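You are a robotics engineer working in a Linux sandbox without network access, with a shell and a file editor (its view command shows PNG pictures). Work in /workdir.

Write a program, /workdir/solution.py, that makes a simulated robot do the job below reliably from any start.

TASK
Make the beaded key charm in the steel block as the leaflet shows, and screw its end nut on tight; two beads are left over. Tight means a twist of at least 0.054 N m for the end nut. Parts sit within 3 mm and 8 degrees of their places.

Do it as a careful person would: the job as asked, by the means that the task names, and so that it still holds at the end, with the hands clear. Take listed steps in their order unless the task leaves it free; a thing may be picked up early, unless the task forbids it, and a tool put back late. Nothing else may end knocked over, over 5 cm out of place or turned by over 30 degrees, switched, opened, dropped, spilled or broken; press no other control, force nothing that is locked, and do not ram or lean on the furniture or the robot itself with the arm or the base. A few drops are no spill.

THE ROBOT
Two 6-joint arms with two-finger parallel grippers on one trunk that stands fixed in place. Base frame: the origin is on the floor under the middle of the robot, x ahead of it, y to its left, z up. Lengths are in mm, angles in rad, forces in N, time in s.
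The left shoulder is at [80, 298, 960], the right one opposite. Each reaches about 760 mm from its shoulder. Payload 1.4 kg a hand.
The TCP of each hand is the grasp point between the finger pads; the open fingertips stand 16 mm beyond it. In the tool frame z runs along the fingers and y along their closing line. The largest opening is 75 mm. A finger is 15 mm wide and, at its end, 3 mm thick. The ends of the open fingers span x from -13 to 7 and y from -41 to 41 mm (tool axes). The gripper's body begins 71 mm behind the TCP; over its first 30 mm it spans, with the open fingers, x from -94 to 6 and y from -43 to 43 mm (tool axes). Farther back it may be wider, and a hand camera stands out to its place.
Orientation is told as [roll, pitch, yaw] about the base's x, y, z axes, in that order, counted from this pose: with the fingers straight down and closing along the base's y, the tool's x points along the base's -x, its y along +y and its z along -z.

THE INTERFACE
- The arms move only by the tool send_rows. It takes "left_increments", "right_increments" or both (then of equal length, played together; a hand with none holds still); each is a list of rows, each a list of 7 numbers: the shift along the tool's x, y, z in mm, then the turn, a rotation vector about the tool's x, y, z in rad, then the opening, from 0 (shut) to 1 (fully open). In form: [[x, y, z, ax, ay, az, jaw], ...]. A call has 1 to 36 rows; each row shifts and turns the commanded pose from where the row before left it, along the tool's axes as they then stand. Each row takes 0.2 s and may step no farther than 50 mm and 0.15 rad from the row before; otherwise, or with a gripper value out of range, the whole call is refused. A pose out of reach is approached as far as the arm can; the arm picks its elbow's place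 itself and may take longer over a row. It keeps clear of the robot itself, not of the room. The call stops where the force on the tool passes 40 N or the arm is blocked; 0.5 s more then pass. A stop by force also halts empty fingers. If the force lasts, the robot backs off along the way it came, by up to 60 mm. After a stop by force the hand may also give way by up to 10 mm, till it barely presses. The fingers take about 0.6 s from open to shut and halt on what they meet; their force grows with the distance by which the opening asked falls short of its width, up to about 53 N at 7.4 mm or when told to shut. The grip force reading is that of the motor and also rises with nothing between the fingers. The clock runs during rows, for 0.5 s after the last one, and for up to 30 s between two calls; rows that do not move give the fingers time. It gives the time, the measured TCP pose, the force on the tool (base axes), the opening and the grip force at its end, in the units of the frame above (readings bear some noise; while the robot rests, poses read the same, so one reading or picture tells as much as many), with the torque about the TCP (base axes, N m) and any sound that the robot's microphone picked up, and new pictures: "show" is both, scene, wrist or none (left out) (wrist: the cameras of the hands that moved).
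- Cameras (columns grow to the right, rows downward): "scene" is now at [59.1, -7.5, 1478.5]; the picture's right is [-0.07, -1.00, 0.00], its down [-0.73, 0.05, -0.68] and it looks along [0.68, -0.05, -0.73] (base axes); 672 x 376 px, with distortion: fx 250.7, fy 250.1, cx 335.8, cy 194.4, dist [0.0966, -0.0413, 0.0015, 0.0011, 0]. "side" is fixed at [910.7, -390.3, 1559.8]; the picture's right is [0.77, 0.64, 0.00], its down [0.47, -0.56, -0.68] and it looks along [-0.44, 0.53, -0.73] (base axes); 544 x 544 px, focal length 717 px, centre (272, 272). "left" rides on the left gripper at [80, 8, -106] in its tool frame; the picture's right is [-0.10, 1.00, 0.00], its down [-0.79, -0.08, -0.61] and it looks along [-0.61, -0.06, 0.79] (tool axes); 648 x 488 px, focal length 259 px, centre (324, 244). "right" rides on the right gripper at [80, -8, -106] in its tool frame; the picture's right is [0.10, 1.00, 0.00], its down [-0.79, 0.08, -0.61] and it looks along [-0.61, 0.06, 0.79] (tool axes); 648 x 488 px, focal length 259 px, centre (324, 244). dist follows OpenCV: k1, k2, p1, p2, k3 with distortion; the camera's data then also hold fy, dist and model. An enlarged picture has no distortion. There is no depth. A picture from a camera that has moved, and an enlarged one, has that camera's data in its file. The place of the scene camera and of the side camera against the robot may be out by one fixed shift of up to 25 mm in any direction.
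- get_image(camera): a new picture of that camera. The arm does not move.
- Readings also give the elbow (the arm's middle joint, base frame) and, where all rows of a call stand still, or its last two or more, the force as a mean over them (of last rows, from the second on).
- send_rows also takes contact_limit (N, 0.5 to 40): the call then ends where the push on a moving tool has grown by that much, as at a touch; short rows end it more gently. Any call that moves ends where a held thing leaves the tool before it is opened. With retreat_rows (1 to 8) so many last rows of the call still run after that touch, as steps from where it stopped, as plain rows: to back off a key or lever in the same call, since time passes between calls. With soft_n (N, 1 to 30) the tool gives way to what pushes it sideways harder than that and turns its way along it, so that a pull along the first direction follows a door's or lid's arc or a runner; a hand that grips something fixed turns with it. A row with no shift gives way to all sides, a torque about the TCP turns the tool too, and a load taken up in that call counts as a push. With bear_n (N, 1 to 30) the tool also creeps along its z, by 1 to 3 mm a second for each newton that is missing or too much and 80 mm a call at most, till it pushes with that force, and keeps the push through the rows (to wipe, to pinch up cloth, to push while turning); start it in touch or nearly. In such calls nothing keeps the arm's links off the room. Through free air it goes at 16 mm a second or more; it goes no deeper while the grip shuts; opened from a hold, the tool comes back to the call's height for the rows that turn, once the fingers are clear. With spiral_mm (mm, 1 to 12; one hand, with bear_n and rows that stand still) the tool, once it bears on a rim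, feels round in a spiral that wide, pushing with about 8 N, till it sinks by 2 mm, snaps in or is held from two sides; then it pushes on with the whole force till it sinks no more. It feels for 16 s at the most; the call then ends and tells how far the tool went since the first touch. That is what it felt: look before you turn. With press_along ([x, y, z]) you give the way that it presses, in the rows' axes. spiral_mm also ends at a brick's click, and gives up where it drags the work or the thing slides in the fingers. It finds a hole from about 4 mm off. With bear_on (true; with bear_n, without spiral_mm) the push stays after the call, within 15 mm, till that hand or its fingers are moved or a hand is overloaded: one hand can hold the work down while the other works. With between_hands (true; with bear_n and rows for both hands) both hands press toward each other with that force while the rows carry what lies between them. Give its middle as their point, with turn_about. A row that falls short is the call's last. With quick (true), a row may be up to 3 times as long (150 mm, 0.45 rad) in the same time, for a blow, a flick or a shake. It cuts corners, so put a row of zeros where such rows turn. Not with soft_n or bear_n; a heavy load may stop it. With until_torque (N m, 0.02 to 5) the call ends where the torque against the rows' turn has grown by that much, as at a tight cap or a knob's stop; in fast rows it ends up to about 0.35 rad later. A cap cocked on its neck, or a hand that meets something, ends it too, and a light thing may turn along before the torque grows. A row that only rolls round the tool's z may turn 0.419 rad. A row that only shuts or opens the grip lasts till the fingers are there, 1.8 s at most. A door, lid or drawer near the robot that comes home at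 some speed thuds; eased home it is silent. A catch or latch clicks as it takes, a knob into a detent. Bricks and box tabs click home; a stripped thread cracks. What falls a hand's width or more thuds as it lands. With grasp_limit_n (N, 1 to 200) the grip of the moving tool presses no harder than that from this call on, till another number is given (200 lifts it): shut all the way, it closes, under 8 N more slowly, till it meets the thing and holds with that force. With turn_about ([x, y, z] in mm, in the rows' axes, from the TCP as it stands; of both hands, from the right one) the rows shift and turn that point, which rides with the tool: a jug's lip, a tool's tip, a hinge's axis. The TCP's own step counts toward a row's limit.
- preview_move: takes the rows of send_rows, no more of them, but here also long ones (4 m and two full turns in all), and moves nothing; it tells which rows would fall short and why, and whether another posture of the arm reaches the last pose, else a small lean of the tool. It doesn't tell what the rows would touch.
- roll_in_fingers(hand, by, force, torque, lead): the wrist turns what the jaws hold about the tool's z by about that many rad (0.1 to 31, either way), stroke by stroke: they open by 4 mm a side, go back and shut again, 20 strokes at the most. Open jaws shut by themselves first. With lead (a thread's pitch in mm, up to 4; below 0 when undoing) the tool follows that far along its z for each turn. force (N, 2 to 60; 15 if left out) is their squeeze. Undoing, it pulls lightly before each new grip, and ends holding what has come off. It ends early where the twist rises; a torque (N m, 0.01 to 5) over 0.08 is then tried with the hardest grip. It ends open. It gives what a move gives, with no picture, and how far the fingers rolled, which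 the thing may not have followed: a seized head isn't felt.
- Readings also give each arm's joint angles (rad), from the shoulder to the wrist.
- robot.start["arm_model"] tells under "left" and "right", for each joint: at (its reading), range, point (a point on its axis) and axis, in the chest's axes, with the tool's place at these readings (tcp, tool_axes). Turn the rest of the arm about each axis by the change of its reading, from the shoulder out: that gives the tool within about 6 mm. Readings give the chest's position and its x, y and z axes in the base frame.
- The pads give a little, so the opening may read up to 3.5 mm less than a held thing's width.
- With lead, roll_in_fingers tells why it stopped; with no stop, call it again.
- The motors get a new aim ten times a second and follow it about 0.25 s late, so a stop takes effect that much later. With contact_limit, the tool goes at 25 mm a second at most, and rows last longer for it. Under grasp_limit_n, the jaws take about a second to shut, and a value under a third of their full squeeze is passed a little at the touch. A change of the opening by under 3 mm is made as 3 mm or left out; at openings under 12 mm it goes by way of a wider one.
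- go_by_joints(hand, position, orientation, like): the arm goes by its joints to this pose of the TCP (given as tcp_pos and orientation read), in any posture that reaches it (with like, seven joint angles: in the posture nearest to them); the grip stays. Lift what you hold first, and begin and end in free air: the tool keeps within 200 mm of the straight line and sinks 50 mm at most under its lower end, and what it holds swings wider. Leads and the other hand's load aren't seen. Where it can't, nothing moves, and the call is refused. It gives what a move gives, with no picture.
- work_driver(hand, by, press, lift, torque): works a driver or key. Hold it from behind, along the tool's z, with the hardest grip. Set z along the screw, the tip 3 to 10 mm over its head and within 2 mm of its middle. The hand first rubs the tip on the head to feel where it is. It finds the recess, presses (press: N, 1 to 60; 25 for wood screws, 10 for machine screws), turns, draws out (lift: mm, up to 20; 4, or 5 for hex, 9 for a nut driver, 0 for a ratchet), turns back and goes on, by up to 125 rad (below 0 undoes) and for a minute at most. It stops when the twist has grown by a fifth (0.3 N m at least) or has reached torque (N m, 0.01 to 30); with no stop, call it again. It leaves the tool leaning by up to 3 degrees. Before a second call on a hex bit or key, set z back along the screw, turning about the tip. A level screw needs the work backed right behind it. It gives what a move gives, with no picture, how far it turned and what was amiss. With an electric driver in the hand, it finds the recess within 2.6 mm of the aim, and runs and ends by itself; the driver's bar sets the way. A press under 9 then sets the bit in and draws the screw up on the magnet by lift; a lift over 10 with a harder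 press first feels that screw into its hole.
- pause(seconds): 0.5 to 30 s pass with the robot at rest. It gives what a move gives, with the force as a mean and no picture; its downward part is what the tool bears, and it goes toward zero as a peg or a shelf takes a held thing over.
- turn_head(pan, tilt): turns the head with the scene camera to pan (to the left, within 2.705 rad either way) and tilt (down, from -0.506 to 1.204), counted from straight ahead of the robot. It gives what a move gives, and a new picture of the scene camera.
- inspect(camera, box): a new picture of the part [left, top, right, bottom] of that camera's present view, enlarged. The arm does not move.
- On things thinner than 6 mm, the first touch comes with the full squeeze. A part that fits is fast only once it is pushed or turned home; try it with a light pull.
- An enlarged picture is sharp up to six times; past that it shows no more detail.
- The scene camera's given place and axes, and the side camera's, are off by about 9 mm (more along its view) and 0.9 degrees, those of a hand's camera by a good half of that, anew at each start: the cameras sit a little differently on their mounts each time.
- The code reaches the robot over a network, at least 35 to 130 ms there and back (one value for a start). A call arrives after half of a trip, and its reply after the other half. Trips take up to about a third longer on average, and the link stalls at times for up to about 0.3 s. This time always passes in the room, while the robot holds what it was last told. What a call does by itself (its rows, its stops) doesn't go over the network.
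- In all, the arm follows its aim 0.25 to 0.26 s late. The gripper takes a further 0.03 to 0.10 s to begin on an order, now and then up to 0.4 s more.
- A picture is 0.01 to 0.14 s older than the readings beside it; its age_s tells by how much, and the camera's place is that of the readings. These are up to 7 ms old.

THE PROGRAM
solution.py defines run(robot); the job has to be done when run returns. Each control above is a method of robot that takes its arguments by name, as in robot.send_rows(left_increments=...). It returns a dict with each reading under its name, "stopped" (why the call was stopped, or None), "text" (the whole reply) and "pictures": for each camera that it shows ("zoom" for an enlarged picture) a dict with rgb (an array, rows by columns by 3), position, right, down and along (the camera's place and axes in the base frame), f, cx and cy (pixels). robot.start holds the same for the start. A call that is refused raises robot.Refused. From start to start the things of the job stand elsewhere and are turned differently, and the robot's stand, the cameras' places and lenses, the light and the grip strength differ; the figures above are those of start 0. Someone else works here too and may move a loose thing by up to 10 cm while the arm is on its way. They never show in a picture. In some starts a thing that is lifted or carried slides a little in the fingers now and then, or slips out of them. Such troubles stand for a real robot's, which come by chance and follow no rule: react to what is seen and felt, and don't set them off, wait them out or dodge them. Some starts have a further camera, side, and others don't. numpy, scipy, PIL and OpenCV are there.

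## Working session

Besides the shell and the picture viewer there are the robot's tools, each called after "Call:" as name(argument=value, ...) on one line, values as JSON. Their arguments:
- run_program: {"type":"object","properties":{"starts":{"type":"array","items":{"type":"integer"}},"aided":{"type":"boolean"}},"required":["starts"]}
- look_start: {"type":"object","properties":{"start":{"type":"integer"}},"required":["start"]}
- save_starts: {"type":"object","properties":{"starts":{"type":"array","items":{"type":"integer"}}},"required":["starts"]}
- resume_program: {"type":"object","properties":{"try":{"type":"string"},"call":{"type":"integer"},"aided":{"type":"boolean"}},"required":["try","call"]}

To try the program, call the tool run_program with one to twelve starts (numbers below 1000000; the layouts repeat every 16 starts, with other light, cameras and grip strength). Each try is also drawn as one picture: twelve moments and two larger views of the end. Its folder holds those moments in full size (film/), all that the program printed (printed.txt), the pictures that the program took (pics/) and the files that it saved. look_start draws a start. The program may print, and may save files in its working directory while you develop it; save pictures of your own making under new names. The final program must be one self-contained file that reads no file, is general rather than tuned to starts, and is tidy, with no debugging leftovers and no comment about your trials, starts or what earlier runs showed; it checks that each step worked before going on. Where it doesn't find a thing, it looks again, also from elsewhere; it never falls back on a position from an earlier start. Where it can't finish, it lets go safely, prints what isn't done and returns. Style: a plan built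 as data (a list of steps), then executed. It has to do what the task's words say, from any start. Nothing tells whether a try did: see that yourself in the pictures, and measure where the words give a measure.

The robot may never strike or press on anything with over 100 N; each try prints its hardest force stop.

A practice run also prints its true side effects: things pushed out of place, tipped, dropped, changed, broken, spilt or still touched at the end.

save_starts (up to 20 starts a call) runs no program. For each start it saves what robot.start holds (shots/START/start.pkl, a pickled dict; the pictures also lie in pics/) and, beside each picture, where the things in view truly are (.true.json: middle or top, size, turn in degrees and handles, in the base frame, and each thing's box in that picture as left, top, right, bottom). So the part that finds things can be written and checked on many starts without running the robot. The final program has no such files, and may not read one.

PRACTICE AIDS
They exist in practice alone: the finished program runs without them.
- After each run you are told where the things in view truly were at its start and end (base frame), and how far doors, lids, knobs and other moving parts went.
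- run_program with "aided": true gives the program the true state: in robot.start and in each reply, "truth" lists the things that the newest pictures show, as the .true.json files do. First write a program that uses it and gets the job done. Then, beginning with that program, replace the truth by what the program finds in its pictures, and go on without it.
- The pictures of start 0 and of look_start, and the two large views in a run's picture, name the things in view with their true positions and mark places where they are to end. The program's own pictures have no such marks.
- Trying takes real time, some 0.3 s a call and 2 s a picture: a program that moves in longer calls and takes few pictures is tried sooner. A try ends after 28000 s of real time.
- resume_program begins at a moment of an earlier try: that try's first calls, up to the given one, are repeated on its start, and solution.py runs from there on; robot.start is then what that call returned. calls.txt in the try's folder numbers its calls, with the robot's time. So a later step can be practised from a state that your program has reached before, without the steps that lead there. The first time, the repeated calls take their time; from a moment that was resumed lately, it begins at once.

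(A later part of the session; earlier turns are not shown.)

Call:
run_program(starts=[312,313,314,315,316,317,318,319,320,321,322,323])

```text
start 312: the program ran to its end; ended at 738 s after 465 calls; force stops 0; side effects: none; picture: runs/039_start312/film.png
truly, at the start (base frame, mm): charm bar middle [477.0, -72.0, 810.0], turned -90.0 degrees; brass spacer bead middle [488.0, 254.0, 751.0], turned 49.0 degrees; round birch bead middle [366.0, 232.0, 755.0], turned 92.0 degrees; teal faceted bead middle [385.0, -22.0, 748.0], turned -149.0 degrees; white disc bead middle [421.0, 209.0, 751.0], turned 111.0 degrees; round red bead middle [538.0, 294.0, 748.0], turned -39.0 degrees; walnut barrel bead middle [371.0, 316.0, 756.0], turned -16.0 degrees; brass spacer bead middle [434.0, -202.0, 745.0], turned 103.0 degrees; end nut middle [368.0, -112.0, 747.0], turned 45.0 degrees; bead board middle [429.0, 261.0, 743.0], turned -87.0 degrees; round blue bead middle [467.0, 211.0, 754.0], turned -87.0 degrees; yellow faceted bead middle [412.0, -114.0, 753.0], turned -90.0 degrees; bar board middle [442.0, -112.0, 748.0], turned -90.0 degrees; slotted steel block middle [462.0, 68.0, 754.0], turned -90.0 degrees
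truly, at the end (base frame, mm): charm bar middle [462.0, 68.0, 817.0], turned -92.0 degrees; brass spacer bead middle [461.0, 68.0, 776.0], turned 66.0 degrees; round birch bead middle [462.0, 68.0, 790.0], turned -7.0 degrees; teal faceted bead middle [462.0, 68.0, 807.0], turned 176.0 degrees; white disc bead middle [462.0, 68.0, 821.0], turned 139.0 degrees; round red bead middle [462.0, 68.0, 835.0], turned -113.0 degrees; walnut barrel bead middle [462.0, 68.0, 852.0], turned -152.0 degrees; brass spacer bead middle [462.0, 68.0, 867.0], turned 78.0 degrees; end nut middle [462.0, 68.0, 881.0], turned 111.0 degrees; bead board middle [429.0, 261.0, 743.0], turned -87.0 degrees; round blue bead middle [467.0, 211.0, 754.0], turned -87.0 degrees; yellow faceted bead middle [411.0, -114.0, 753.0], turned -90.0 degrees; bar board middle [441.0, -112.0, 748.0], turned -90.0 degrees
The charm is made and its nut is tight.

start 313: the program ran to its end; ended at 936 s after 582 calls; force stops 0; side effects: none; picture: runs/039_start313/film.png
truly, at the start (base frame, mm): charm bar middle [527.0, -122.0, 810.0], turned -90.0 degrees; brass spacer bead middle [528.0, 198.0, 751.0], turned -90.0 degrees; round birch bead middle [386.0, 240.0, 749.0], turned -91.0 degrees; teal faceted bead middle [460.0, -118.0, 754.0], turned 86.0 degrees; white disc bead middle [429.0, 156.0, 751.0], turned 85.0 degrees; round red bead middle [569.0, 287.0, 748.0], turned 103.0 degrees; walnut barrel bead middle [475.0, 272.0, 756.0], turned 73.0 degrees; brass spacer bead middle [423.0, -247.0, 745.0], turned 90.0 degrees; end nut middle [571.0, -86.0, 747.0], turned 98.0 degrees; bead board middle [492.0, 198.0, 743.0], turned -90.0 degrees; round blue bead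 middle [528.0, 146.0, 754.0], turned -90.0 degrees; slotted steel block middle [512.0, 18.0, 754.0], turned -90.0 degrees; yellow faceted bead middle [462.0, -164.0, 753.0], turned -90.0 degrees; bar board middle [492.0, -162.0, 748.0], turned -90.0 degrees
truly, at the end (base frame, mm): charm bar middle [512.0, 18.0, 817.0], turned -92.0 degrees; brass spacer bead middle [512.0, 18.0, 867.0], turned -70.0 degrees; round birch bead middle [511.0, 18.0, 790.0], turned 169.0 degrees; teal faceted bead middle [512.0, 18.0, 807.0], turned 54.0 degrees; white disc bead middle [512.0, 18.0, 821.0], turned 162.0 degrees; round red bead middle [512.0, 18.0, 835.0], turned 25.0 degrees; walnut barrel bead middle [512.0, 18.0, 852.0], turned 75.0 degrees; brass spacer bead middle [511.0, 18.0, 776.0], turned 74.0 degrees; end nut middle [512.0, 18.0, 881.0], turned 109.0 degrees; yellow faceted bead middle [460.0, -165.0, 753.0], turned -90.0 degrees; bead board middle [492.0, 198.0, 743.0], turned -90.0 degrees; bar board middle [490.0, -163.0, 748.0], turned -90.0 degrees
thread the white disc bead: the white disc bead is not made out from both hands
thread the white disc bead: the white disc bead is not made out from both hands
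start the end nut: the hands do not agree on the place for the end nut
start the end nut: the hands do not agree on the place for the end nut
The charm is made and its nut is tight.

start 314: the program ran to its end; ended at 784 s after 494 calls; force stops 0; side effects: none; picture: runs/039_start314/film.png
truly, at the start (base frame, mm): charm bar middle [477.0, -122.0, 810.0], turned -90.0 degrees; brass spacer bead middle [465.0, 222.0, 751.0], turned 165.0 degrees; round birch bead middle [327.0, 177.0, 749.0], turned -29.0 degrees; teal faceted bead middle [406.0, -65.0, 750.0], turned -179.0 degrees; white disc bead middle [399.0, 139.0, 751.0], turned 177.0 degrees; round red bead middle [526.0, 315.0, 748.0], turned -20.0 degrees; walnut barrel bead middle [424.0, 236.0, 756.0], turned 87.0 degrees; brass spacer bead middle [395.0, -248.0, 745.0], turned 149.0 degrees; end nut middle [504.0, -77.0, 747.0], turned -87.0 degrees; yellow faceted bead middle [412.0, -164.0, 753.0], turned -90.0 degrees; bead board middle [452.0, 207.0, 743.0], turned -87.0 degrees; round blue bead middle [491.0, 157.0, 754.0], turned -87.0 degrees; bar board middle [442.0, -162.0, 748.0], turned -90.0 degrees; slotted steel block middle [462.0, 18.0, 754.0], turned -90.0 degrees; leaflet middle [755.0, 85.0, 873.0], turned -92.0 degrees
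truly, at the end (base frame, mm): charm bar middle [462.0, 18.0, 817.0], turned -92.0 degrees; brass spacer bead middle [462.0, 18.0, 776.0], turned -163.0 degrees; round birch bead middle [462.0, 18.0, 790.0], turned -11.0 degrees; teal faceted bead middle [462.0, 17.0, 807.0], turned -126.0 degrees; white disc bead middle [462.0, 18.0, 821.0], turned -128.0 degrees; round red bead middle [462.0, 17.0, 835.0], turned -66.0 degrees; walnut barrel bead middle [462.0, 18.0, 852.0], turned 121.0 degrees; brass spacer bead middle [462.0, 17.0, 867.0], turned 147.0 degrees; end nut middle [462.0, 18.0, 881.0], turned -139.0 degrees; yellow faceted bead middle [411.0, -164.0, 753.0], turned -90.0 degrees; bead board middle [452.0, 207.0, 743.0], turned -87.0 degrees; bar board middle [441.0, -162.0, 748.0], turned -90.0 degrees
start the end nut: the hands do not agree on the place for the end nut
The charm is made and its nut is tight.

start 315: the program ran to its end; ended at 737 s after 481 calls; force stops 0; side effects: none; picture: runs/039_start315/film.png
truly, at the start (base frame, mm): charm bar middle [577.0, -22.0, 810.0], turned -90.0 degrees; brass spacer bead middle [531.0, 315.0, 751.0], turned 45.0 degrees; round birch bead middle [463.0, 341.0, 755.0], turned -171.0 degrees; teal faceted bead middle [505.0, 24.0, 750.0], turned -150.0 degrees; white disc bead middle [506.0, 221.0, 750.0], turned 136.0 degrees; round red bead middle [549.0, 408.0, 748.0], turned -2.0 degrees; walnut barrel bead middle [464.0, 385.0, 750.0], turned -43.0 degrees; brass spacer bead middle [491.0, -100.0, 751.0], turned -64.0 degrees; end nut middle [527.0, -110.0, 753.0], turned 161.0 degrees; yellow faceted bead middle [512.0, -64.0, 753.0], turned -90.0 degrees
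truly, at the end (base frame, mm): charm bar middle [562.0, 118.0, 817.0], turned -92.0 degrees; brass spacer bead middle [562.0, 118.0, 776.0], turned 38.0 degrees; round birch bead middle [562.0, 118.0, 790.0], turned 122.0 degrees; teal faceted bead middle [561.0, 118.0, 807.0], turned 156.0 degrees; white disc bead middle [562.0, 118.0, 821.0], turned 144.0 degrees; round red bead middle [562.0, 119.0, 835.0], turned -66.0 degrees; walnut barrel bead middle [561.0, 118.0, 852.0], turned 151.0 degrees; brass spacer bead middle [562.0, 118.0, 867.0], turned -81.0 degrees; end nut middle [562.0, 118.0, 881.0], turned 170.0 degrees; bead board middle [525.0, 302.0, 743.0], turned -87.0 degrees; round blue bead middle [564.0, 251.0, 754.0], turned -87.0 degrees
The charm is made and its nut is tight.

start 316: the program ran to its end; ended at 733 s after 467 calls; force stops 0; side effects: none; picture: runs/039_start316/film.png
truly, at the start (base frame, mm): charm bar middle [527.0, -72.0, 810.0], turned -90.0 degrees; brass spacer bead middle [543.0, 230.0, 751.0], turned -128.0 degrees; round birch bead middle [469.0, 240.0, 755.0], turned -81.0 degrees; teal faceted bead middle [409.0, -96.0, 750.0], turned -84.0 degrees; white disc bead middle [487.0, 167.0, 749.0], turned -48.0 degrees; round red bead middle [585.0, 300.0, 748.0], turned 165.0 degrees; walnut barrel bead middle [487.0, 336.0, 750.0], turned 161.0 degrees; brass spacer bead middle [417.0, -173.0, 748.0], turned 93.0 degrees; end nut middle [572.0, -196.0, 747.0], turned -70.0 degrees; yellow faceted bead middle [462.0, -114.0, 753.0], turned -90.0 degrees; bar board middle [492.0, -112.0, 748.0], turned -90.0 degrees; bead board middle [492.0, 248.0, 743.0], turned -90.0 degrees
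truly, at the end (base frame, mm): charm bar middle [512.0, 68.0, 817.0], turned -92.0 degrees; brass spacer bead middle [512.0, 68.0, 776.0], turned -113.0 degrees; round birch bead middle [512.0, 68.0, 790.0], turned -149.0 degrees; teal faceted bead middle [512.0, 68.0, 807.0], turned -100.0 degrees; white disc bead middle [512.0, 68.0, 821.0], turned -49.0 degrees; round red bead middle [512.0, 68.0, 835.0], turned 93.0 degrees; walnut barrel bead middle [512.0, 68.0, 852.0], turned 126.0 degrees; brass spacer bead middle [512.0, 68.0, 867.0], turned 50.0 degrees; end nut middle [512.0, 68.0, 881.0], turned 45.0 degrees; bead board middle [492.0, 248.0, 743.0], turned -90.0 degrees; yellow faceted bead middle [462.0, -111.0, 753.0], turned -91.0 degrees; round blue bead middle [528.0, 196.0, 754.0], turned -90.0 degrees
The charm is made and its nut is tight.

start 317: the program ran to its end; ended at 417 s after 363 calls; force stops 0; side effects: none; picture: runs/039_start317/film.png
truly, at the start (base frame, mm): charm bar middle [477.0, -22.0, 810.0], turned -90.0 degrees; brass spacer bead middle [520.0, 330.0, 751.0], turned -72.0 degrees; round birch bead middle [459.0, 312.0, 755.0], turned -112.0 degrees; teal faceted bead middle [387.0, 9.0, 754.0], turned -91.0 degrees; white disc bead middle [440.0, 221.0, 750.0], turned -152.0 degrees; round red bead middle [534.0, 416.0, 748.0], turned 45.0 degrees; walnut barrel bead middle [405.0, 396.0, 748.0], turned 174.0 degrees; brass spacer bead middle [396.0, -151.0, 745.0], turned 172.0 degrees; end nut middle [514.0, -142.0, 747.0], turned 154.0 degrees; bead board middle [457.0, 301.0, 743.0], turned -92.0 degrees; round blue bead middle [492.0, 248.0, 754.0], turned -92.0 degrees; slotted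 steel block middle [462.0, 118.0, 754.0], turned -90.0 degrees; yellow faceted bead middle [412.0, -64.0, 753.0], turned -90.0 degrees; leaflet middle [686.0, 97.0, 873.0], turned -79.0 degrees; bar board middle [442.0, -62.0, 748.0], turned -90.0 degrees
truly, at the end (base frame, mm): charm bar middle [462.0, 118.0, 817.0], turned -90.0 degrees; brass spacer bead middle [520.0, 330.0, 751.0], turned -72.0 degrees; round birch bead middle [463.0, 118.0, 790.0], turned -170.0 degrees; teal faceted bead middle [462.0, 119.0, 807.0], turned -128.0 degrees; white disc bead middle [462.0, 118.0, 821.0], turned -118.0 degrees; round red bead middle [462.0, 119.0, 835.0], turned -25.0 degrees; walnut barrel bead middle [462.0, 118.0, 853.0], turned -6.0 degrees; brass spacer bead middle [462.0, 118.0, 776.0], turned 153.0 degrees; end nut middle [514.0, -142.0, 747.0], turned 154.0 degrees; bead board middle [457.0, 301.0, 743.0], turned -92.0 degrees; round blue bead middle [492.0, 248.0, 754.0], turned -92.0 degrees; yellow faceted bead middle [410.0, -65.0, 753.0], turned -90.0 degrees; bar board middle [440.0, -63.0, 748.0], turned -90.0 degrees
thread the teal faceted bead: the teal faceted bead is not where it was seen
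thread the brass spacer bead: no hand can get at the brass spacer bead
thread the brass spacer bead: no hand can get at the brass spacer bead
thread the brass spacer bead: no hand can get at the brass spacer bead
thread the brass spacer bead: no hand can get at the brass spacer bead
thread the brass spacer bead: no hand can get at the brass spacer bead
thread the brass spacer bead: no hand can get at the brass spacer bead
thread the brass spacer bead: no hand can get at the brass spacer bead
thread the brass spacer bead: no hand can get at the brass spacer bead
thread the brass spacer bead: no hand can get at the brass spacer bead
thread the brass spacer bead: no hand can get at the brass spacer bead
thread the brass spacer bead: no hand can get at the brass spacer bead
thread the brass spacer bead: no hand can get at the brass spacer bead
Not done: thread the brass spacer bead; start the end nut; screw the end nut tight; take the hands away

start 318: the program ran to its end; ended at 831 s after 513 calls; force stops 0; side effects: none; picture: runs/039_start318/film.png
truly, at the start (base frame, mm): charm bar middle [593.0, -121.0, 810.0], turned -95.0 degrees; brass spacer bead middle [559.0, 206.0, 751.0], turned -89.0 degrees; round birch bead middle [469.0, 183.0, 755.0], turned 18.0 degrees; teal faceted bead middle [505.0, -60.0, 750.0], turned 162.0 degrees; white disc bead middle [515.0, 155.0, 751.0], turned 68.0 degrees; round red bead middle [569.0, 313.0, 748.0], turned -110.0 degrees; walnut barrel bead middle [492.0, 257.0, 756.0], turned -89.0 degrees; brass spacer bead middle [521.0, -207.0, 751.0], turned -95.0 degrees; end nut middle [559.0, -233.0, 753.0], turned 160.0 degrees; bead board middle [523.0, 205.0, 743.0], turned -89.0 degrees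; round blue bead middle [560.0, 154.0, 754.0], turned -89.0 degrees; slotted steel block middle [562.0, 18.0, 754.0], turned -90.0 degrees
truly, at the end (base frame, mm): charm bar middle [562.0, 18.0, 817.0], turned -92.0 degrees; brass spacer bead middle [562.0, 18.0, 776.0], turned -72.0 degrees; round birch bead middle [562.0, 18.0, 790.0], turned -53.0 degrees; teal faceted bead middle [561.0, 18.0, 807.0], turned -105.0 degrees; white disc bead middle [561.0, 18.0, 821.0], turned 82.0 degrees; round red bead middle [562.0, 18.0, 835.0], turned 154.0 degrees; walnut barrel bead middle [562.0, 18.0, 852.0], turned -134.0 degrees; brass spacer bead middle [562.0, 18.0, 867.0], turned 43.0 degrees; end nut middle [562.0, 18.0, 881.0], turned -96.0 degrees; bead board middle [523.0, 205.0, 743.0], turned -89.0 degrees
start the end nut: the right arm cannot reach there
The charm is made and its nut is tight.

start 319: the program ran to its end; ended at 754 s after 482 calls; force stops 0; side effects: none; picture: runs/039_start319/film.png
truly, at the start (base frame, mm): charm bar middle [505.0, -169.0, 810.0], turned -92.0 degrees; brass spacer bead middle [452.0, 143.0, 751.0], turned 166.0 degrees; round birch bead middle [409.0, 130.0, 755.0], turned 74.0 degrees; teal faceted bead middle [366.0, -172.0, 748.0], turned 11.0 degrees; white disc bead middle [432.0, 81.0, 751.0], turned 135.0 degrees; round red bead middle [548.0, 245.0, 748.0], turned -33.0 degrees; walnut barrel bead middle [412.0, 200.0, 756.0], turned -90.0 degrees; brass spacer bead middle [436.0, -258.0, 751.0], turned -92.0 degrees; end nut middle [374.0, -280.0, 747.0], turned 166.0 degrees; yellow faceted bead middle [438.0, -208.0, 753.0], turned -92.0 degrees; slotted steel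 block middle [462.0, -32.0, 754.0], turned -90.0 degrees; bar board middle [468.0, -207.0, 748.0], turned -92.0 degrees; round blue bead middle [478.0, 96.0, 754.0], turned -90.0 degrees; bead board middle [442.0, 148.0, 743.0], turned -90.0 degrees; leaflet middle [696.0, -57.0, 873.0], turned -104.0 degrees
truly, at the end (base frame, mm): charm bar middle [462.0, -32.0, 817.0], turned -92.0 degrees; brass spacer bead middle [461.0, -32.0, 867.0], turned -155.0 degrees; round birch bead middle [462.0, -32.0, 790.0], turned 5.0 degrees; teal faceted bead middle [461.0, -32.0, 807.0], turned -45.0 degrees; white disc bead middle [462.0, -32.0, 821.0], turned 165.0 degrees; round red bead middle [462.0, -32.0, 835.0], turned -104.0 degrees; walnut barrel bead middle [461.0, -32.0, 852.0], turned -65.0 degrees; brass spacer bead middle [461.0, -32.0, 776.0], turned -114.0 degrees; end nut middle [462.0, -32.0, 881.0], turned 175.0 degrees; yellow faceted bead middle [437.0, -208.0, 753.0], turned -92.0 degrees; bar board middle [466.0, -207.0, 748.0], turned -92.0 degrees; bead board middle [442.0, 148.0, 743.0], turned -90.0 degrees
The charm is made and its nut is tight.

start 320: the program ran to its end; ended at 700 s after 602 calls; force stops 0; side effects: none; picture: runs/039_start320/film.png
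truly, at the start (base frame, mm): charm bar middle [527.0, -72.0, 810.0], turned -90.0 degrees; brass spacer bead middle [572.0, 245.0, 745.0], turned -70.0 degrees; round birch bead middle [424.0, 258.0, 755.0], turned -161.0 degrees; teal faceted bead middle [459.0, -79.0, 754.0], turned 12.0 degrees; white disc bead middle [484.0, 171.0, 751.0], turned 65.0 degrees; round red bead middle [590.0, 339.0, 748.0], turned 45.0 degrees; walnut barrel bead middle [449.0, 294.0, 756.0], turned -85.0 degrees; brass spacer bead middle [504.0, -184.0, 751.0], turned -23.0 degrees; end nut middle [527.0, -29.0, 747.0], turned 108.0 degrees; yellow faceted bead middle [462.0, -114.0, 753.0], turned -90.0 degrees; bar board middle [492.0, -112.0, 748.0], turned -90.0 degrees; bead board middle [484.0, 245.0, 743.0], turned -85.0 degrees
truly, at the end (base frame, mm): charm bar middle [512.0, 68.0, 817.0], turned -90.0 degrees; brass spacer bead middle [572.0, 245.0, 745.0], turned -70.0 degrees; round birch bead middle [512.0, 68.0, 790.0], turned -171.0 degrees; teal faceted bead middle [512.0, 68.0, 807.0], turned 75.0 degrees; white disc bead middle [512.0, 69.0, 821.0], turned 93.0 degrees; round red bead middle [590.0, 339.0, 748.0], turned 45.0 degrees; walnut barrel bead middle [451.0, 293.0, 756.0], turned -85.0 degrees; brass spacer bead middle [513.0, 68.0, 776.0], turned -61.0 degrees; end nut middle [527.0, -29.0, 747.0], turned 108.0 degrees; bead board middle [485.0, 244.0, 743.0], turned -85.0 degrees; yellow faceted bead middle [462.0, -114.0, 753.0], turned -90.0 degrees; round blue bead middle [526.0, 196.0, 754.0], turned -85.0 degrees
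thread the round birch bead: the fingers missed the round birch bead
thread the teal faceted bead: the teal faceted bead is not where it was seen
thread the round red bead: the round red bead is not to be found
thread the round red bead: the round red bead is not to be found
thread the round red bead: the round red bead is not to be found
thread the round red bead: the round red bead is not to be found
thread the round red bead: the round red bead is not to be found
thread the round red bead: the round red bead is not to be found
thread the round red bead: the round red bead is not to be found
thread the round red bead: the round red bead is not to be found
thread the round red bead: the round red bead is not to be found
thread the round red bead: the round red bead is not to be found
thread the round red bead: the round red bead is not to be found
thread the round red bead: the round red bead is not to be found
Not done: thread the round red bead; thread the walnut barrel bead; thread the brass spacer bead; start the end nut; screw the end nut tight; take the hands away

start 321: the program ran to its end; ended at 819 s after 588 calls; force stops 0; side effects: none; picture: runs/039_start321/film.png
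truly, at the start (base frame, mm): charm bar middle [581.0, -176.0, 810.0], turned -95.0 degrees; brass spacer bead middle [605.0, 148.0, 751.0], turned -98.0 degrees; round birch bead middle [556.0, 187.0, 755.0], turned 19.0 degrees; teal faceted bead middle [517.0, -158.0, 754.0], turned -95.0 degrees; white disc bead middle [506.0, 135.0, 750.0], turned -143.0 degrees; round red bead middle [616.0, 203.0, 754.0], turned -13.0 degrees; walnut barrel bead middle [468.0, 233.0, 750.0], turned -50.0 degrees; brass spacer bead middle [508.0, -262.0, 751.0], turned -95.0 degrees; end nut middle [552.0, -281.0, 753.0], turned 150.0 degrees; yellow faceted bead middle [512.0, -212.0, 753.0], turned -95.0 degrees; bar board middle [542.0, -213.0, 748.0], turned -95.0 degrees
truly, at the end (base frame, mm): charm bar middle [562.0, -32.0, 817.0], turned -89.0 degrees; brass spacer bead middle [562.0, -31.0, 867.0], turned -73.0 degrees; round birch bead middle [562.0, -32.0, 790.0], turned -12.0 degrees; teal faceted bead middle [562.0, -32.0, 807.0], turned -34.0 degrees; white disc bead middle [562.0, -32.0, 821.0], turned 108.0 degrees; round red bead middle [562.0, -32.0, 835.0], turned 144.0 degrees; walnut barrel bead middle [562.0, -32.0, 852.0], turned -180.0 degrees; brass spacer bead middle [562.0, -32.0, 776.0], turned -114.0 degrees; end nut middle [562.0, -32.0, 881.0], turned -68.0 degrees; yellow faceted bead middle [511.0, -213.0, 753.0], turned -94.0 degrees
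thread the teal faceted bead: the fingers missed the teal faceted bead
The charm is made and its nut is tight.

start 322: the program ran to its end; ended at 803 s after 525 calls; force stops 0; side effects: none; picture: runs/039_start322/film.png
truly, at the start (base frame, mm): charm bar middle [574.0, -121.0, 810.0], turned -93.0 degrees; brass spacer bead middle [564.0, 202.0, 751.0], turned 44.0 degrees; round birch bead middle [468.0, 222.0, 755.0], turned -80.0 degrees; teal faceted bead middle [460.0, -133.0, 750.0], turned 18.0 degrees; white disc bead middle [507.0, 171.0, 751.0], turned -135.0 degrees; round red bead middle [596.0, 263.0, 748.0], turned 94.0 degrees; walnut barrel bead middle [472.0, 251.0, 756.0], turned -81.0 degrees; brass spacer bead middle [489.0, -238.0, 748.0], turned -36.0 degrees; end nut middle [547.0, -260.0, 747.0], turned -8.0 degrees; bead board middle [509.0, 204.0, 743.0], turned -81.0 degrees; round blue bead middle [552.0, 158.0, 754.0], turned -81.0 degrees; slotted steel block middle [562.0, 18.0, 754.0], turned -90.0 degrees; yellow faceted bead middle [507.0, -160.0, 753.0], turned -93.0 degrees; bar board middle [537.0, -160.0, 748.0], turned -93.0 degrees
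truly, at the end (base frame, mm): charm bar middle [562.0, 18.0, 817.0], turned -91.0 degrees; brass spacer bead middle [562.0, 18.0, 776.0], turned -97.0 degrees; round birch bead middle [562.0, 18.0, 790.0], turned 154.0 degrees; teal faceted bead middle [562.0, 18.0, 807.0], turned -102.0 degrees; white disc bead middle [562.0, 18.0, 821.0], turned -96.0 degrees; round red bead middle [562.0, 18.0, 835.0], turned 45.0 degrees; walnut barrel bead middle [562.0, 18.0, 852.0], turned -175.0 degrees; brass spacer bead middle [562.0, 18.0, 867.0], turned 119.0 degrees; end nut middle [562.0, 18.0, 881.0], turned 131.0 degrees; bead board middle [509.0, 204.0, 743.0], turned -81.0 degrees
thread the brass spacer bead: the brass spacer bead is not where it was seen
The charm is made and its nut is tight.

start 323: the program ran to its end; ended at 778 s after 512 calls; force stops 0; side effects: none; picture: runs/039_start323/film.png
truly, at the start (base frame, mm): charm bar middle [477.0, -172.0, 810.0], turned -90.0 degrees; brass spacer bead middle [467.0, 157.0, 751.0], turned -163.0 degrees; round birch bead middle [362.0, 172.0, 749.0], turned 108.0 degrees; teal faceted bead middle [361.0, -179.0, 748.0], turned 47.0 degrees; white disc bead middle [400.0, 66.0, 749.0], turned -178.0 degrees; round red bead middle [529.0, 234.0, 748.0], turned -146.0 degrees; walnut barrel bead middle [393.0, 246.0, 748.0], turned -178.0 degrees; brass spacer bead middle [378.0, -258.0, 751.0], turned 113.0 degrees; end nut middle [472.0, -311.0, 747.0], turned -70.0 degrees; bead board middle [442.0, 148.0, 743.0], turned -90.0 degrees; yellow faceted bead middle [412.0, -214.0, 753.0], turned -90.0 degrees; round blue bead middle [478.0, 96.0, 754.0], turned -90.0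 degrees; bar board middle [442.0, -212.0, 748.0], turned -90.0 degrees; slotted steel block middle [462.0, -32.0, 754.0], turned -90.0 degrees; leaflet middle [664.0, -58.0, 873.0], turned -85.0 degrees
truly, at the end (base frame, mm): charm bar middle [462.0, -32.0, 817.0], turned -92.0 degrees; brass spacer bead middle [463.0, -32.0, 867.0], turned -126.0 degrees; round birch bead middle [461.0, -32.0, 790.0], turned 35.0 degrees; teal faceted bead middle [463.0, -32.0, 807.0], turned 107.0 degrees; white disc bead middle [462.0, -31.0, 821.0], turned -151.0 degrees; round red bead middle [462.0, -32.0, 835.0], turned 133.0 degrees; walnut barrel bead middle [463.0, -32.0, 852.0], turned 36.0 degrees; brass spacer bead middle [462.0, -32.0, 776.0], turned 92.0 degrees; end nut middle [462.0, -32.0, 881.0], turned -144.0 degrees; yellow faceted bead middle [411.0, -214.0, 753.0], turned -90.0 degrees; bar board middle [441.0, -212.0, 748.0], turned -90.0 degrees; bead board middle [442.0, 148.0, 743.0], turned -90.0 degrees
The charm is made and its nut is tight.
```

View /workdir/runs/039_start317/film.png

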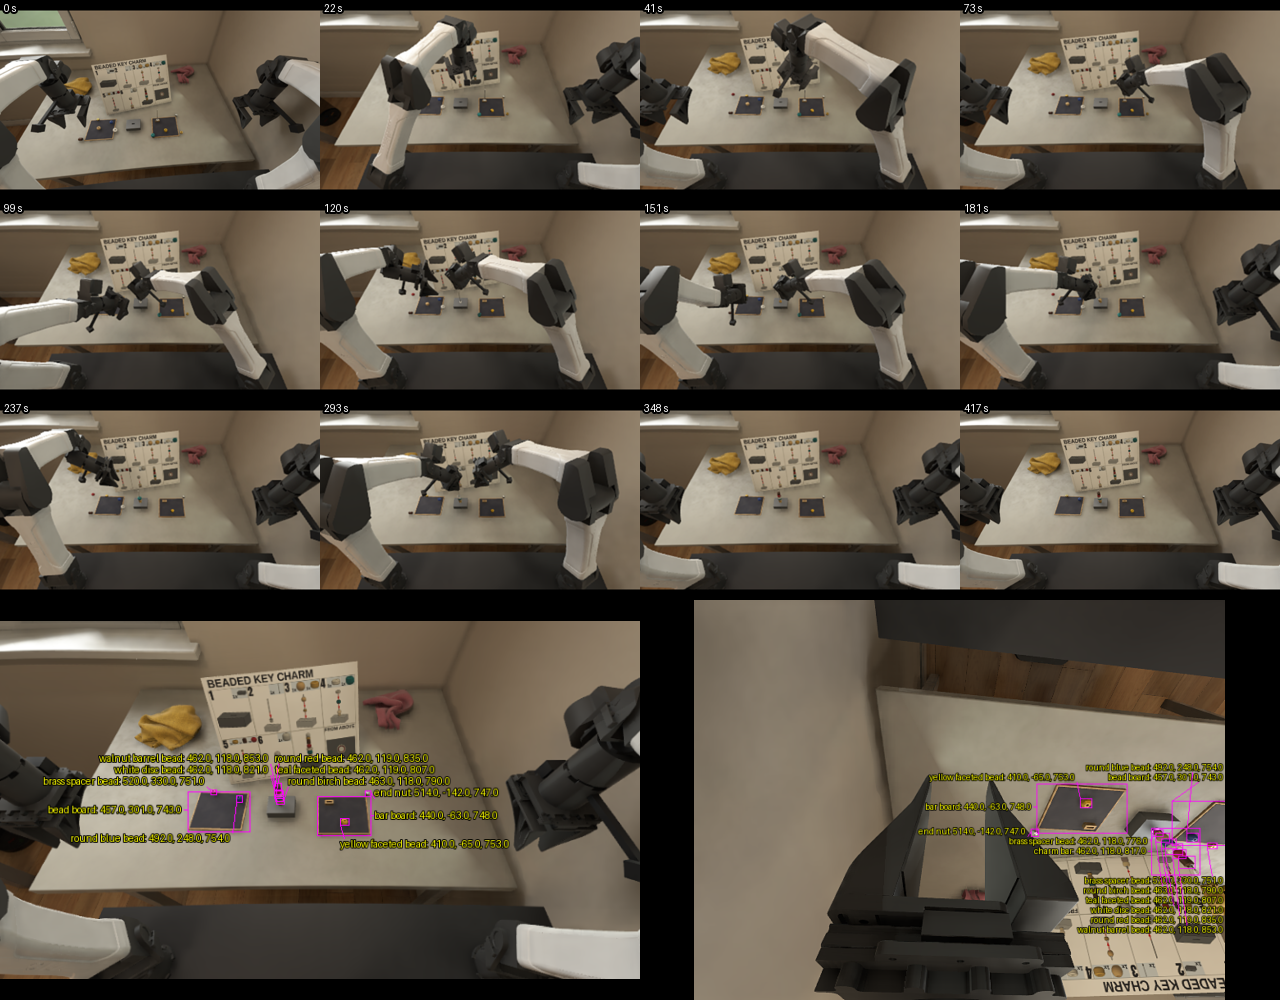

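```bash
cd /workdir; cat runs/039_start317/printed.txt; ls runs/039_start317 runs/039_start317/pics | head -40; sed -n 1,12p runs/039_start317/calls.txt; cat runs/039_start320/printed.txt | head -5; cat dev/wrap.py | head -70
```

```text
thread the teal faceted bead: the teal faceted bead is not where it was seen
thread the brass spacer bead: no hand can get at the brass spacer bead
thread the brass spacer bead: no hand can get at the brass spacer bead
thread the brass spacer bead: no hand can get at the brass spacer bead
thread the brass spacer bead: no hand can get at the brass spacer bead
thread the brass spacer bead: no hand can get at the brass spacer bead
thread the brass spacer bead: no hand can get at the brass spacer bead
thread the brass spacer bead: no hand can get at the brass spacer bead
thread the brass spacer bead: no hand can get at the brass spacer bead
thread the brass spacer bead: no hand can get at the brass spacer bead
thread the brass spacer bead: no hand can get at the brass spacer bead
thread the brass spacer bead: no hand can get at the brass spacer bead
thread the brass spacer bead: no hand can get at the brass spacer bead
Not done: thread the brass spacer bead; start the end nut; screw the end nut tight; take the hands away
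runs/039_start317:
calls.txt
film
film.png
pics
printed.txt
solution.py

runs/039_start317/pics:
000_left.json
000_left.png
000_right.json
000_right.png
000_scene.json
000_scene.png
000_side.json
000_side.png
003_scene.json
003_scene.png
004_zoom.json
004_zoom.png
005_zoom.json
005_zoom.png
006_zoom.json
006_zoom.png
007_zoom.json
007_zoom.png
008_zoom.json
008_zoom.png
009_zoom.json
009_zoom.png
010_zoom.json
010_zoom.png
011_left.json
011_left.png
012_left.json
012_left.png
014_left.json
014_left.png
015_left.json
1 1.4 s send_rows
2 3.2 s send_rows
3 4.4 s turn_head
4 4.5 s inspect
5 5.3 s inspect
6 5.4 s inspect
7 5.5 s inspect
8 5.6 s inspect
9 5.7 s inspect
10 5.8 s inspect
11 9.3 s send_rows
12 11.5 s send_rows
thread the round birch bead: the fingers missed the round birch bead
thread the teal faceted bead: the teal faceted bead is not where it was seen
thread the round red bead: the round red bead is not to be found
thread the round red bead: the round red bead is not to be found
thread the round red bead: the round red bead is not to be found


# ================================================================ development wrapper (never part of the final file)
import pickle as _pk, time as _tm, sys as _sys, traceback as _tb, os as _os, builtins as _bi
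from PIL import Image as _Im
np.set_printoptions(precision=1, suppress=True, linewidth=200)
_S = dict(calls=0, t=0.0, n=0, truth={}, job=None, cpu=_tm.process_time())
_KINDS = {k.name: k for k in CHARM + LEFT_OVER}
_SHAPES = {n: v for n, v in list(globals().items()) if isinstance(v, Shape)}
def _log(*a):
    _bi.print('%4d %5.0f' % (_S['calls'], _S['t']), *a, file=open('log.txt', 'a'))
def print(*a):
    _log('PRINT', *a); _bi.print('[%d]' % _S['calls'], *a)
class _Robot:
    def __init__(s, r): s.r, s.start, s.Refused = r, r.start, r.Refused
    def __getattr__(s, name):
        def call(**kw):
            out = getattr(s.r, name)(**kw); _S['calls'] += 1; _S['t'] = out.get('time_s', _S['t'])
            if out.get('truth'): _S['truth'] = out['truth']
            for line in out.get('text', '').split('\n'):
                if 'sound' in line.lower() or 'heard' in line.lower(): _log('SOUND', line[:200])
            if out.get('stopped'): _log('STOPPED', out['stopped'])
            if 'out of reach' in out.get('text', ''): _log('SHORT', [l for l in out['text'].split('\n') if 'out of reach' in l])
            return out
        return call
class _P(_pk.Pickler):
    def persistent_id(s, o):
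        if isinstance(o, _Robot): return ('robot', 0)
        if isinstance(o, Kind): return ('kind', o.name)
        if isinstance(o, Shape):
            for n, v in _SHAPES.items():
                if v is o: return ('shape', n)
        if isinstance(o, type) and o.__name__ in globals() and globals()[o.__name__] is o: return ('class', o.__name__)
class _U(_pk.Unpickler):
    def persistent_load(s, i):
        return _S['robot'] if i[0] == 'robot' else _KINDS[i[1]] if i[0] == 'kind' else globals()[i[1]]
def _checkpoint(job, what):
    k = next((i for i, st in enumerate(PLAN) if st is _S['step']), -1)
    _P(open('cp_%d.pkl' % _S['calls'], 'wb')).dump((k, _S['calls'], job)); _log('CHECKPOINT', what)
def _draw(view, shape, pose, size, label):
    z = size / max(view.free.shape)
    im = cv2.resize(np.clip(view.rgb * (0.6 + 0.4 * view.free[..., None]), 0, 255).astype(np.uint8), None, fx=z, fy=z, interpolation=cv2.INTER_AREA)
    e, uv, n = shape.edges(view, pose)
    for p, s in zip((uv + .5) * z - .5, e.sided): cv2.circle(im, tuple(np.round(p * 16).astype(int).tolist()), 6, (255, 0, 255) if s else (0, 255, 0), -1, cv2.LINE_AA, 4)
    cv2.putText(im, label, (2, 11), 0, .4, (255, 255, 0), 1, cv2.LINE_AA); return im
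_observe = observe
def observe(views, shape, guesses, reach, *a, **k):
    seen = _observe(views, shape, guesses, reach, *a, **k); who = _sys._getframe(1).f_code.co_name
    if who not in ('identify', '<listcomp>', 'find_standing_bar'):
        _S['n'] += 1; _os.makedirs('obs', exist_ok=True); name = 'obs/%03d_%d_%s' % (_S['calls'], _S['n'], who)
        for i, v in enumerate(seen.views):
            _Im.fromarray(_draw(v, shape, seen.poses[i], 260, '%d %s q%.2f' % (_S['calls'], who, seen.quality[i]))).save(name + '_%d.jpg' % i, quality=90)
        _P(open(name + '.pkl', 'wb')).dump(([(cv2.imencode('.png', v.rgb.astype(np.uint8))[1], v.pose, v.f, v.centre, np.packbits(v.free > .5)) for v in views], shape if any(shape is v for v in _SHAPES.values()) else next((k for k in _KINDS.values() if k.shape is shape), shape), guesses, reach, a, k))
        _log('  obs', who, 'q', np.round(seen.quality * 100), 'shift', *(seen.poses.p - guesses.p[len(guesses) // 2]), 'z', seen.poses.z[0] * 100)
    return seen
_colour = Arm.sees_colour
def _sees(arm, kind, seen):
    c = colour_at(seen.views[-1], seen.poses.p[-1], arm.grey); _log('  colour', kind.name, c * 100, 'misfit %.1f' % colour_misfit(kind, c)); return _colour(arm, kind, seen)
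Arm.sees_colour = _sees
_command = Arm.command
_RNG = np.random.default_rng(int(_os.getcwd().split('start')[-1]) if 'start' in _os.getcwd() else 0); _DROPS = {}
_hphoto = Head.photo
def _hp(head, point, width):
    v = _hphoto(head, point, width); _os.makedirs('head', exist_ok=True)
    _P(open('head/%03d.pkl' % _S['calls'], 'wb')).dump((cv2.imencode('.png', v.rgb.astype(np.uint8))[1], v.pose, v.f, v.centre, width, _S['truth'])); return v
Head.photo = _hp
def _cmd(arm, path, *a, **k):
    f = _sys._getframe(1); names = []
    while f and len(names) < 3: names.append(f.f_code.co_name); f = f.f_back
    r = None; q0 = arm.q
```

```bash
cd /workdir && sed -n 85,200p dev/wrap.py; cat tools/mk.sh; cat dev/lab.py; tools/mk.sh None; cat runs/039_start317/pics/004_zoom.json
```

```text
        t = min(T, key=lambda t: norm(np.array(t['centre']) - near)); return 'TRUE %s tilt %s yaw %s' % (np.array(t['centre']) - near, t['tilt'], t['yaw'])
    return ''
def _after(cls, name, fn):
    old = getattr(cls, name)
    def new(*a, **k):
        out = old(*a, **k); fn(out, *a, **k); return out
    setattr(cls, name, new)
_after(Job, 'examine', lambda out, job, arm, part, views: _log('  part', part.kind.name, part.pose.p, 'tilt %.0f' % degrees_between(part.pose.z, UP), _truth(part.kind.name, part.pose.at(48.5 * UP * (part.kind is BAR)))))
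_after(Job, 'compare', lambda out, job, arm, target, reach, hidden=False: _log('  hold', arm.held.pose.p, arm.held.pose.z * 100, 'target', out - job.room.seat.p, 'load', arm.load.p - out, 'yaw %.1f' % np.degrees(heading(job.room.seat.R.T @ arm.load.R[:, 0])), 'apart %.0f' % degrees_between(out - arm.camera.p, out - arm.other.camera.p)))
_after(Job, 'survey', lambda out, job, thorough=False: _log('  survey', [(p.kind.name.replace('round ', '')[:5], *np.round(p.pose.p).astype(int).tolist(), int(degrees_between(p.pose.z, UP))) for p in job.room.parts], 'strays', np.array(job.room.strays)))
_after(Job, 'calibrate', lambda out, job: _log('  block', job.room.block.p, 'leaflet', job.room.leaflet and job.room.leaflet.p, *[np.degrees(a.calibration.offsets) for a in job.arms]))
_after(Job, 'find_nut', lambda out, job, arm: _log('  nut', out[0] - job.room.place_of(NUT).p, 'to sink %.1f' % out[1]))
_after(Job, 'on_rod', lambda out, job, *a: _log('  on_rod', out))
_tri = triangulate
def triangulate(*a):
    out = _tri(*a); _log('  heights', out[1]); return out
_thread = find_thread
def find_thread(view, tip, reach):
    out = _thread(view, tip, reach)
    if len(out) != 1: _log('  threads', len(out))
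    if not out:
        _log('  NO THREAD'); _os.makedirs('obs', exist_ok=True); _S['n'] += 1
        _Im.fromarray(_draw(view.patch(tip, 50, 6), Shape([rod(-20, 0)]), Pose(tip), 260, '%d nothread' % _S['calls'])).save('obs/%03d_%d_nothread_0.jpg' % (_S['calls'], _S['n']))
    return out
_after(Job, 'take', lambda out, job, kind: _checkpoint(job, 'holding'))
_best = best_grip
def best_grip(*a):
    t = _tm.process_time(); g = _best(*a)
    if g is None: return _log('  NO GRIP')
    h = g.tool.inverse() @ g.part.pose
    _log('  grip', g.arm.side, g.part.kind.name, 'cost %.1f' % g.cost, 'yl %.0f %.0f' % (np.degrees(heading(g.tool.z - g.tool.R[:, 0])), lean_of(g.tool)), 'hold', h.p, h.z * 100, 'open %.0f' % g.opening, 'cpu %.1f' % (_tm.process_time() - t)); return g
for _st in PLAN: _st.action = getattr(Job, _st.action.__name__)
_carry, _run = carry_out, run
def carry_out(job, step):
    _S['step'] = step; _log('STEP', step.name, 'cpu %.0f' % (_tm.process_time() - _S['cpu'])); _checkpoint(job, step.name)
    if _STOP is not None and step is PLAN[_STOP]: raise SystemExit
    return _carry(job, step)
def run(robot):
    _S['robot'] = robot = _Robot(robot)
    try:
        if _RESUME is None: return _run(robot)
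        k, _S['calls'], job = _U(open(_RESUME, 'rb')).load()
        if _SCRIPT: return globals()[_SCRIPT](job)
        job.robot = robot; print('left', [s.name for s in execute(job, PLAN[k:])])
    except SystemExit: pass
    except Exception:
        _log(_tb.format_exc()); _bi.print('CRASH', _tb.format_exc()[-600:])
    finally: _log('END cpu %.0f' % (_tm.process_time() - _S['cpu']))
_after(Job, 'find_slide', lambda out, job, arm: _log('  slide', out, _truth(BAR.name, arm.load.at(48.5 * UP))))
#!/bin/bash
# [DROPS="dict(cha=2,end=1)"] mk.sh [stop step index|None] [checkpoint path] [script file defining script(job)]
cd /workdir; { cat src/*.py dev/wrap.py; echo "_STOP=${1:-None}"; echo "_DROPS=${DROPS:-dict()}"; if [ -n "$2" ]; then echo "_RESUME='/workdir/$2'"; else echo "_RESUME=None"; fi; if [ -n "$3" ]; then cat $3; echo "_SCRIPT='script'"; else echo "_SCRIPT=None"; fi; } > solution.py; python -c "exec(open('/workdir/solution.py').read())"
# offline workbench: loads all src parts
import glob,pickle,json,sys,time,os
for _f in sorted(glob.glob('/workdir/src/*.py')): exec(compile(open(_f).read(),_f,'exec'),globals())
np.set_printoptions(precision=2,suppress=True,linewidth=170)
from PIL import Image
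def loadpic(path):
    d=json.load(open(path.replace('.png','.json'))); d['rgb']=np.array(Image.open(path).convert('RGB')); return d
def draw(view,items,zoom=1,label=''):
    im=cv2.resize(np.clip(view.rgb*(0.6+0.4*view.free[...,None]),0,255).astype(np.uint8),None,fx=zoom,fy=zoom,interpolation=cv2.INTER_CUBIC)
    for it in items:
        shape,pose=it[:2]; col=it[2] if len(it)>2 else (0,255,0)
        e,uv,n=shape.edges(view,pose)
        for p,s in zip((uv+.5)*zoom-.5,e.sided): cv2.circle(im,tuple(np.round(p*16).astype(int).tolist()),8,(255,0,255) if s else col,-1,cv2.LINE_AA,4)
    for k,l in enumerate(label.split('\n')): cv2.putText(im,l,(2,11+12*k),0,.38,(255,255,0),1,cv2.LINE_AA)
    return im
def sheet(ims,cols,out='/workdir/view/a.png'):
    h=max(i.shape[0] for i in ims);w=max(i.shape[1] for i in ims); M=np.zeros((h*((len(ims)+cols-1)//cols),w*cols,3),np.uint8)
    for k,i in enumerate(ims): M[k//cols*h:k//cols*h+i.shape[0],k%cols*w:k%cols*w+i.shape[1]]=i
    Image.fromarray(M).save(out)
def pose_of(r,h):
    o=r[h+'_orientation']; return Pose(r[h+'_tcp_pos'],about(2,o[2])@about(1,o[1])@about(0,o[0])@DOWNWARD)
def hand_view(p,cal,q):
    v=View.of(p,cal.camera(q)); v.free[205:,120:550]=0; return v
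def calibrate(D,verbose=False):
    t0=time.time(); hp=D['head']; given=camera_pose(hp[0]); v=View.of(hp[0],given)
    L=find_landmarks(v,np.array([500,20,740.])); S=[Sighting(None,None,given,[l[2] for l in L])]
    lm,head,_,_=adjust(S,[l[:2] for l in L],{})
    for p in hp[1:]: S.append(Sighting(None,None,given,fit_landmarks(View.of(p,given.nudged(head)),lm,(5,3,2))[0]))
    lm,head,_,_=adjust(S,lm,{}); arms={}
    if verbose: print('head only',lm[0][1].p,head[:3],np.degrees(head[3:]))
    for h in SIDES:
        R=[(r,p) for hh,r,p in D['cal'] if hh==h]; arms[h]=Calibration(h,find_eye([p for r,p in R],pose_of(R[0][0],h).inverse()@camera_pose(R[0][1])))
    Q=[(h,joints_for(h,pose_of(r,h)),p) for h,r,p in D['cal']]
    R=[register(hand_view(p,arms[h],q),lm) for h,q,p in Q]
    lm,head,arms,g=adjust(S+[Sighting(h,q,None,m[0]) for (h,q,p),m in zip(Q,R)],lm,arms)
    if verbose: print(' reg',np.array([m[1].sum()/80 for m in R]),'\n ba ',g[len(S):],'%.1f'%(time.time()-t0))
    R=[fit_landmarks(hand_view(p,arms[h],q),lm,(4,2.5,1.5)) for h,q,p in Q]
    SS=S+[Sighting(h,q,None,m[0]) for (h,q,p),m in zip(Q,R)]
    lm,head,arms,g=adjust(SS,lm,arms)
    if verbose: print(' ba2',g[len(S):],g[:len(S)],'%.1f'%(time.time()-t0))
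    return lm,head,arms,SS
def head_sets():
    """(start, pictures, truth) of every head survey on disk"""
    T0=pickle.load(open('/workdir/dev/truth.pkl','rb')); out=[]
    for f in sorted(glob.glob('/workdir/runs/02[01]_*/data.pkl')):
        D=pickle.load(open(f,'rb')); k=int(f.split('start')[1].split('/')[0]); out.append((k,D['head'],list({(t['name'],tuple(t['centre'])):t for t in D['truth']+T0[k%16]}.values())))
    for f in sorted(glob.glob('/workdir/runs/007_*/log.pkl')):
        k=int(f.split('start')[1].split('/')[0]); L=pickle.load(open(f,'rb'))
        out.append((k,[p for e in L for n,p in e.get('pics',[]) if n=='zoom' and p['rgb'].shape[1]==672],T0[k]))
    return out
_KINDS={k.name:k for k in CHARM+LEFT_OVER}
class _U(pickle.Unpickler):
    def persistent_load(s,i): return None if i[0]=='robot' else _KINDS[i[1]] if i[0]=='kind' else globals()[i[1]]
def load_obs(path):
    V,shape,guesses,reach,a,k=_U(open(path,'rb')).load(); views=[]
    for png,pose,f,c,free in V:
        rgb=cv2.imdecode(png,1).astype(np.float32); views.append(View(rgb,pose,f,c,np.unpackbits(free)[:rgb.shape[0]*rgb.shape[1]].reshape(rgb.shape[:2]).astype(np.float32)))
    return views,shape.shape if isinstance(shape,Kind) else shape,guesses,reach,a,k
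def obs_files(run,call=None,key=''):
    return sorted(glob.glob('/workdir/runs/%s/obs/%s*%s.pkl'%(run,'%03d_'%call if call is not None else '',key)),key=lambda f:int(os.path.basename(f).split('_')[1]))
def load_job(path): return _U(open(path,'rb')).load()[2]
{"position": [43.9, -0.1, 1460.9], "right": [-0.001, -1.0, 0.0], "down": [-0.8424, 0.0008, -0.5388], "along": [0.5388, -0.0005, -0.8424], "f": 544.0, "cx": 349.3, "cy": 222.0, "age_s": 0.031}
```

Call:
run_program(starts=[317,320], aided=true)

```text
start 317: the program ran to its end; ended at 489 s after 429 calls; force stops 0; side effects: none; picture: runs/040_start317/film.png
truly, at the start (base frame, mm): charm bar middle [477.0, -22.0, 810.0], turned -90.0 degrees; brass spacer bead middle [520.0, 330.0, 751.0], turned -72.0 degrees; round birch bead middle [459.0, 312.0, 755.0], turned -112.0 degrees; teal faceted bead middle [387.0, 9.0, 754.0], turned -91.0 degrees; white disc bead middle [440.0, 221.0, 750.0], turned -152.0 degrees; round red bead middle [534.0, 416.0, 748.0], turned 45.0 degrees; walnut barrel bead middle [405.0, 396.0, 748.0], turned 174.0 degrees; brass spacer bead middle [396.0, -151.0, 745.0], turned 172.0 degrees; end nut middle [514.0, -142.0, 747.0], turned 154.0 degrees; bead board middle [457.0, 301.0, 743.0], turned -92.0 degrees; round blue bead middle [492.0, 248.0, 754.0], turned -92.0 degrees; slotted steel block middle [462.0, 118.0, 754.0], turned -90.0 degrees; yellow faceted bead middle [412.0, -64.0, 753.0], turned -90.0 degrees; leaflet middle [686.0, 97.0, 873.0], turned -79.0 degrees; bar board middle [442.0, -62.0, 748.0], turned -90.0 degrees
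truly, at the end (base frame, mm): charm bar middle [462.0, 118.0, 817.0], turned -90.0 degrees; brass spacer bead middle [520.0, 330.0, 751.0], turned -72.0 degrees; round birch bead middle [463.0, 117.0, 790.0], turned -178.0 degrees; teal faceted bead middle [462.0, 118.0, 807.0], turned -30.0 degrees; white disc bead middle [462.0, 118.0, 821.0], turned -120.0 degrees; round red bead middle [463.0, 118.0, 835.0], turned -24.0 degrees; walnut barrel bead middle [462.0, 118.0, 853.0], turned -110.0 degrees; brass spacer bead middle [462.0, 118.0, 776.0], turned 130.0 degrees; end nut middle [514.0, -142.0, 747.0], turned 154.0 degrees; bead board middle [457.0, 301.0, 743.0], turned -92.0 degrees; round blue bead middle [492.0, 248.0, 754.0], turned -92.0 degrees; yellow faceted bead middle [410.0, -65.0, 753.0], turned -90.0 degrees; bar board middle [440.0, -63.0, 748.0], turned -90.0 degrees
[182] thread the teal faceted bead: the teal faceted bead does not go in its place
[310] thread the walnut barrel bead: the fingers missed the walnut barrel bead
[350] thread the brass spacer bead: no hand can get at the brass spacer bead
[359] thread the brass spacer bead: no hand can get at the brass spacer bead
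[366] thread the brass spacer bead: no hand can get at the brass spacer bead
[373] thread the brass spacer bead: no hand can get at the brass spacer bead
[380] thread the brass spacer bead: no hand can get at the brass spacer bead
[387] thread the brass spacer bead: no hand can get at the brass spacer bead
[394] thread the brass spacer bead: no hand can get at the brass spacer bead
[401] thread the brass spacer bead: no hand can get at the brass spacer bead
[408] thread the brass spacer bead: no hand can get at the brass spacer bead
[415] thread the brass spacer bead: no hand can get at the brass spacer bead
[422] thread the brass spacer bead: no hand can get at the brass spacer bead
[429] thread the brass spacer bead: no hand can get at the brass spacer bead
[429] Not done: thread the brass spacer bead; start the end nut; screw the end nut tight; take the hands away

start 320: the program ran to its end; ended at 775 s after 661 calls; force stops 0; side effects: none; picture: runs/040_start320/film.png
truly, at the start (base frame, mm): charm bar middle [527.0, -72.0, 810.0], turned -90.0 degrees; brass spacer bead middle [572.0, 245.0, 745.0], turned -70.0 degrees; round birch bead middle [424.0, 258.0, 755.0], turned -161.0 degrees; teal faceted bead middle [459.0, -79.0, 754.0], turned 12.0 degrees; white disc bead middle [484.0, 171.0, 751.0], turned 65.0 degrees; round red bead middle [590.0, 339.0, 748.0], turned 45.0 degrees; walnut barrel bead middle [449.0, 294.0, 756.0], turned -85.0 degrees; brass spacer bead middle [504.0, -184.0, 751.0], turned -23.0 degrees; end nut middle [527.0, -29.0, 747.0], turned 108.0 degrees; yellow faceted bead middle [462.0, -114.0, 753.0], turned -90.0 degrees; bar board middle [492.0, -112.0, 748.0], turned -90.0 degrees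; bead board middle [484.0, 245.0, 743.0], turned -85.0 degrees
truly, at the end (base frame, mm): charm bar middle [512.0, 68.0, 817.0], turned -90.0 degrees; brass spacer bead middle [572.0, 245.0, 745.0], turned -70.0 degrees; round birch bead middle [511.0, 68.0, 790.0], turned -146.0 degrees; teal faceted bead middle [512.0, 68.0, 807.0], turned -42.0 degrees; white disc bead middle [512.0, 68.0, 821.0], turned 54.0 degrees; round red bead middle [590.0, 339.0, 748.0], turned 45.0 degrees; walnut barrel bead middle [450.0, 293.0, 756.0], turned -85.0 degrees; brass spacer bead middle [511.0, 68.0, 776.0], turned -51.0 degrees; end nut middle [527.0, -29.0, 747.0], turned 108.0 degrees; bead board middle [485.0, 244.0, 743.0], turned -85.0 degrees; yellow faceted bead middle [462.0, -115.0, 753.0], turned -90.0 degrees; round blue bead middle [525.0, 195.0, 754.0], turned -85.0 degrees
[116] thread the round birch bead: the fingers missed the round birch bead
[185] thread the round birch bead: the round birch bead does not go in its place
[275] thread the white disc bead: the hands do not agree on the place for the white disc bead
[331] thread the round red bead: the round red bead is not to be found
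[361] thread the round red bead: the round red bead is not to be found
[391] thread the round red bead: the round red bead is not to be found
[421] thread the round red bead: the round red bead is not to be found
[451] thread the round red bead: the round red bead is not to be found
[481] thread the round red bead: the round red bead is not to be found
[511] thread the round red bead: the round red bead is not to be found
[541] thread the round red bead: the round red bead is not to be found
[571] thread the round red bead: the round red bead is not to be found
[601] thread the round red bead: the round red bead is not to be found
[631] thread the round red bead: the round red bead is not to be found
[661] thread the round red bead: the round red bead is not to be found
[661] Not done: thread the round red bead; thread the walnut barrel bead; thread the brass spacer bead; start the end nut; screw the end nut tight; take the hands away
```

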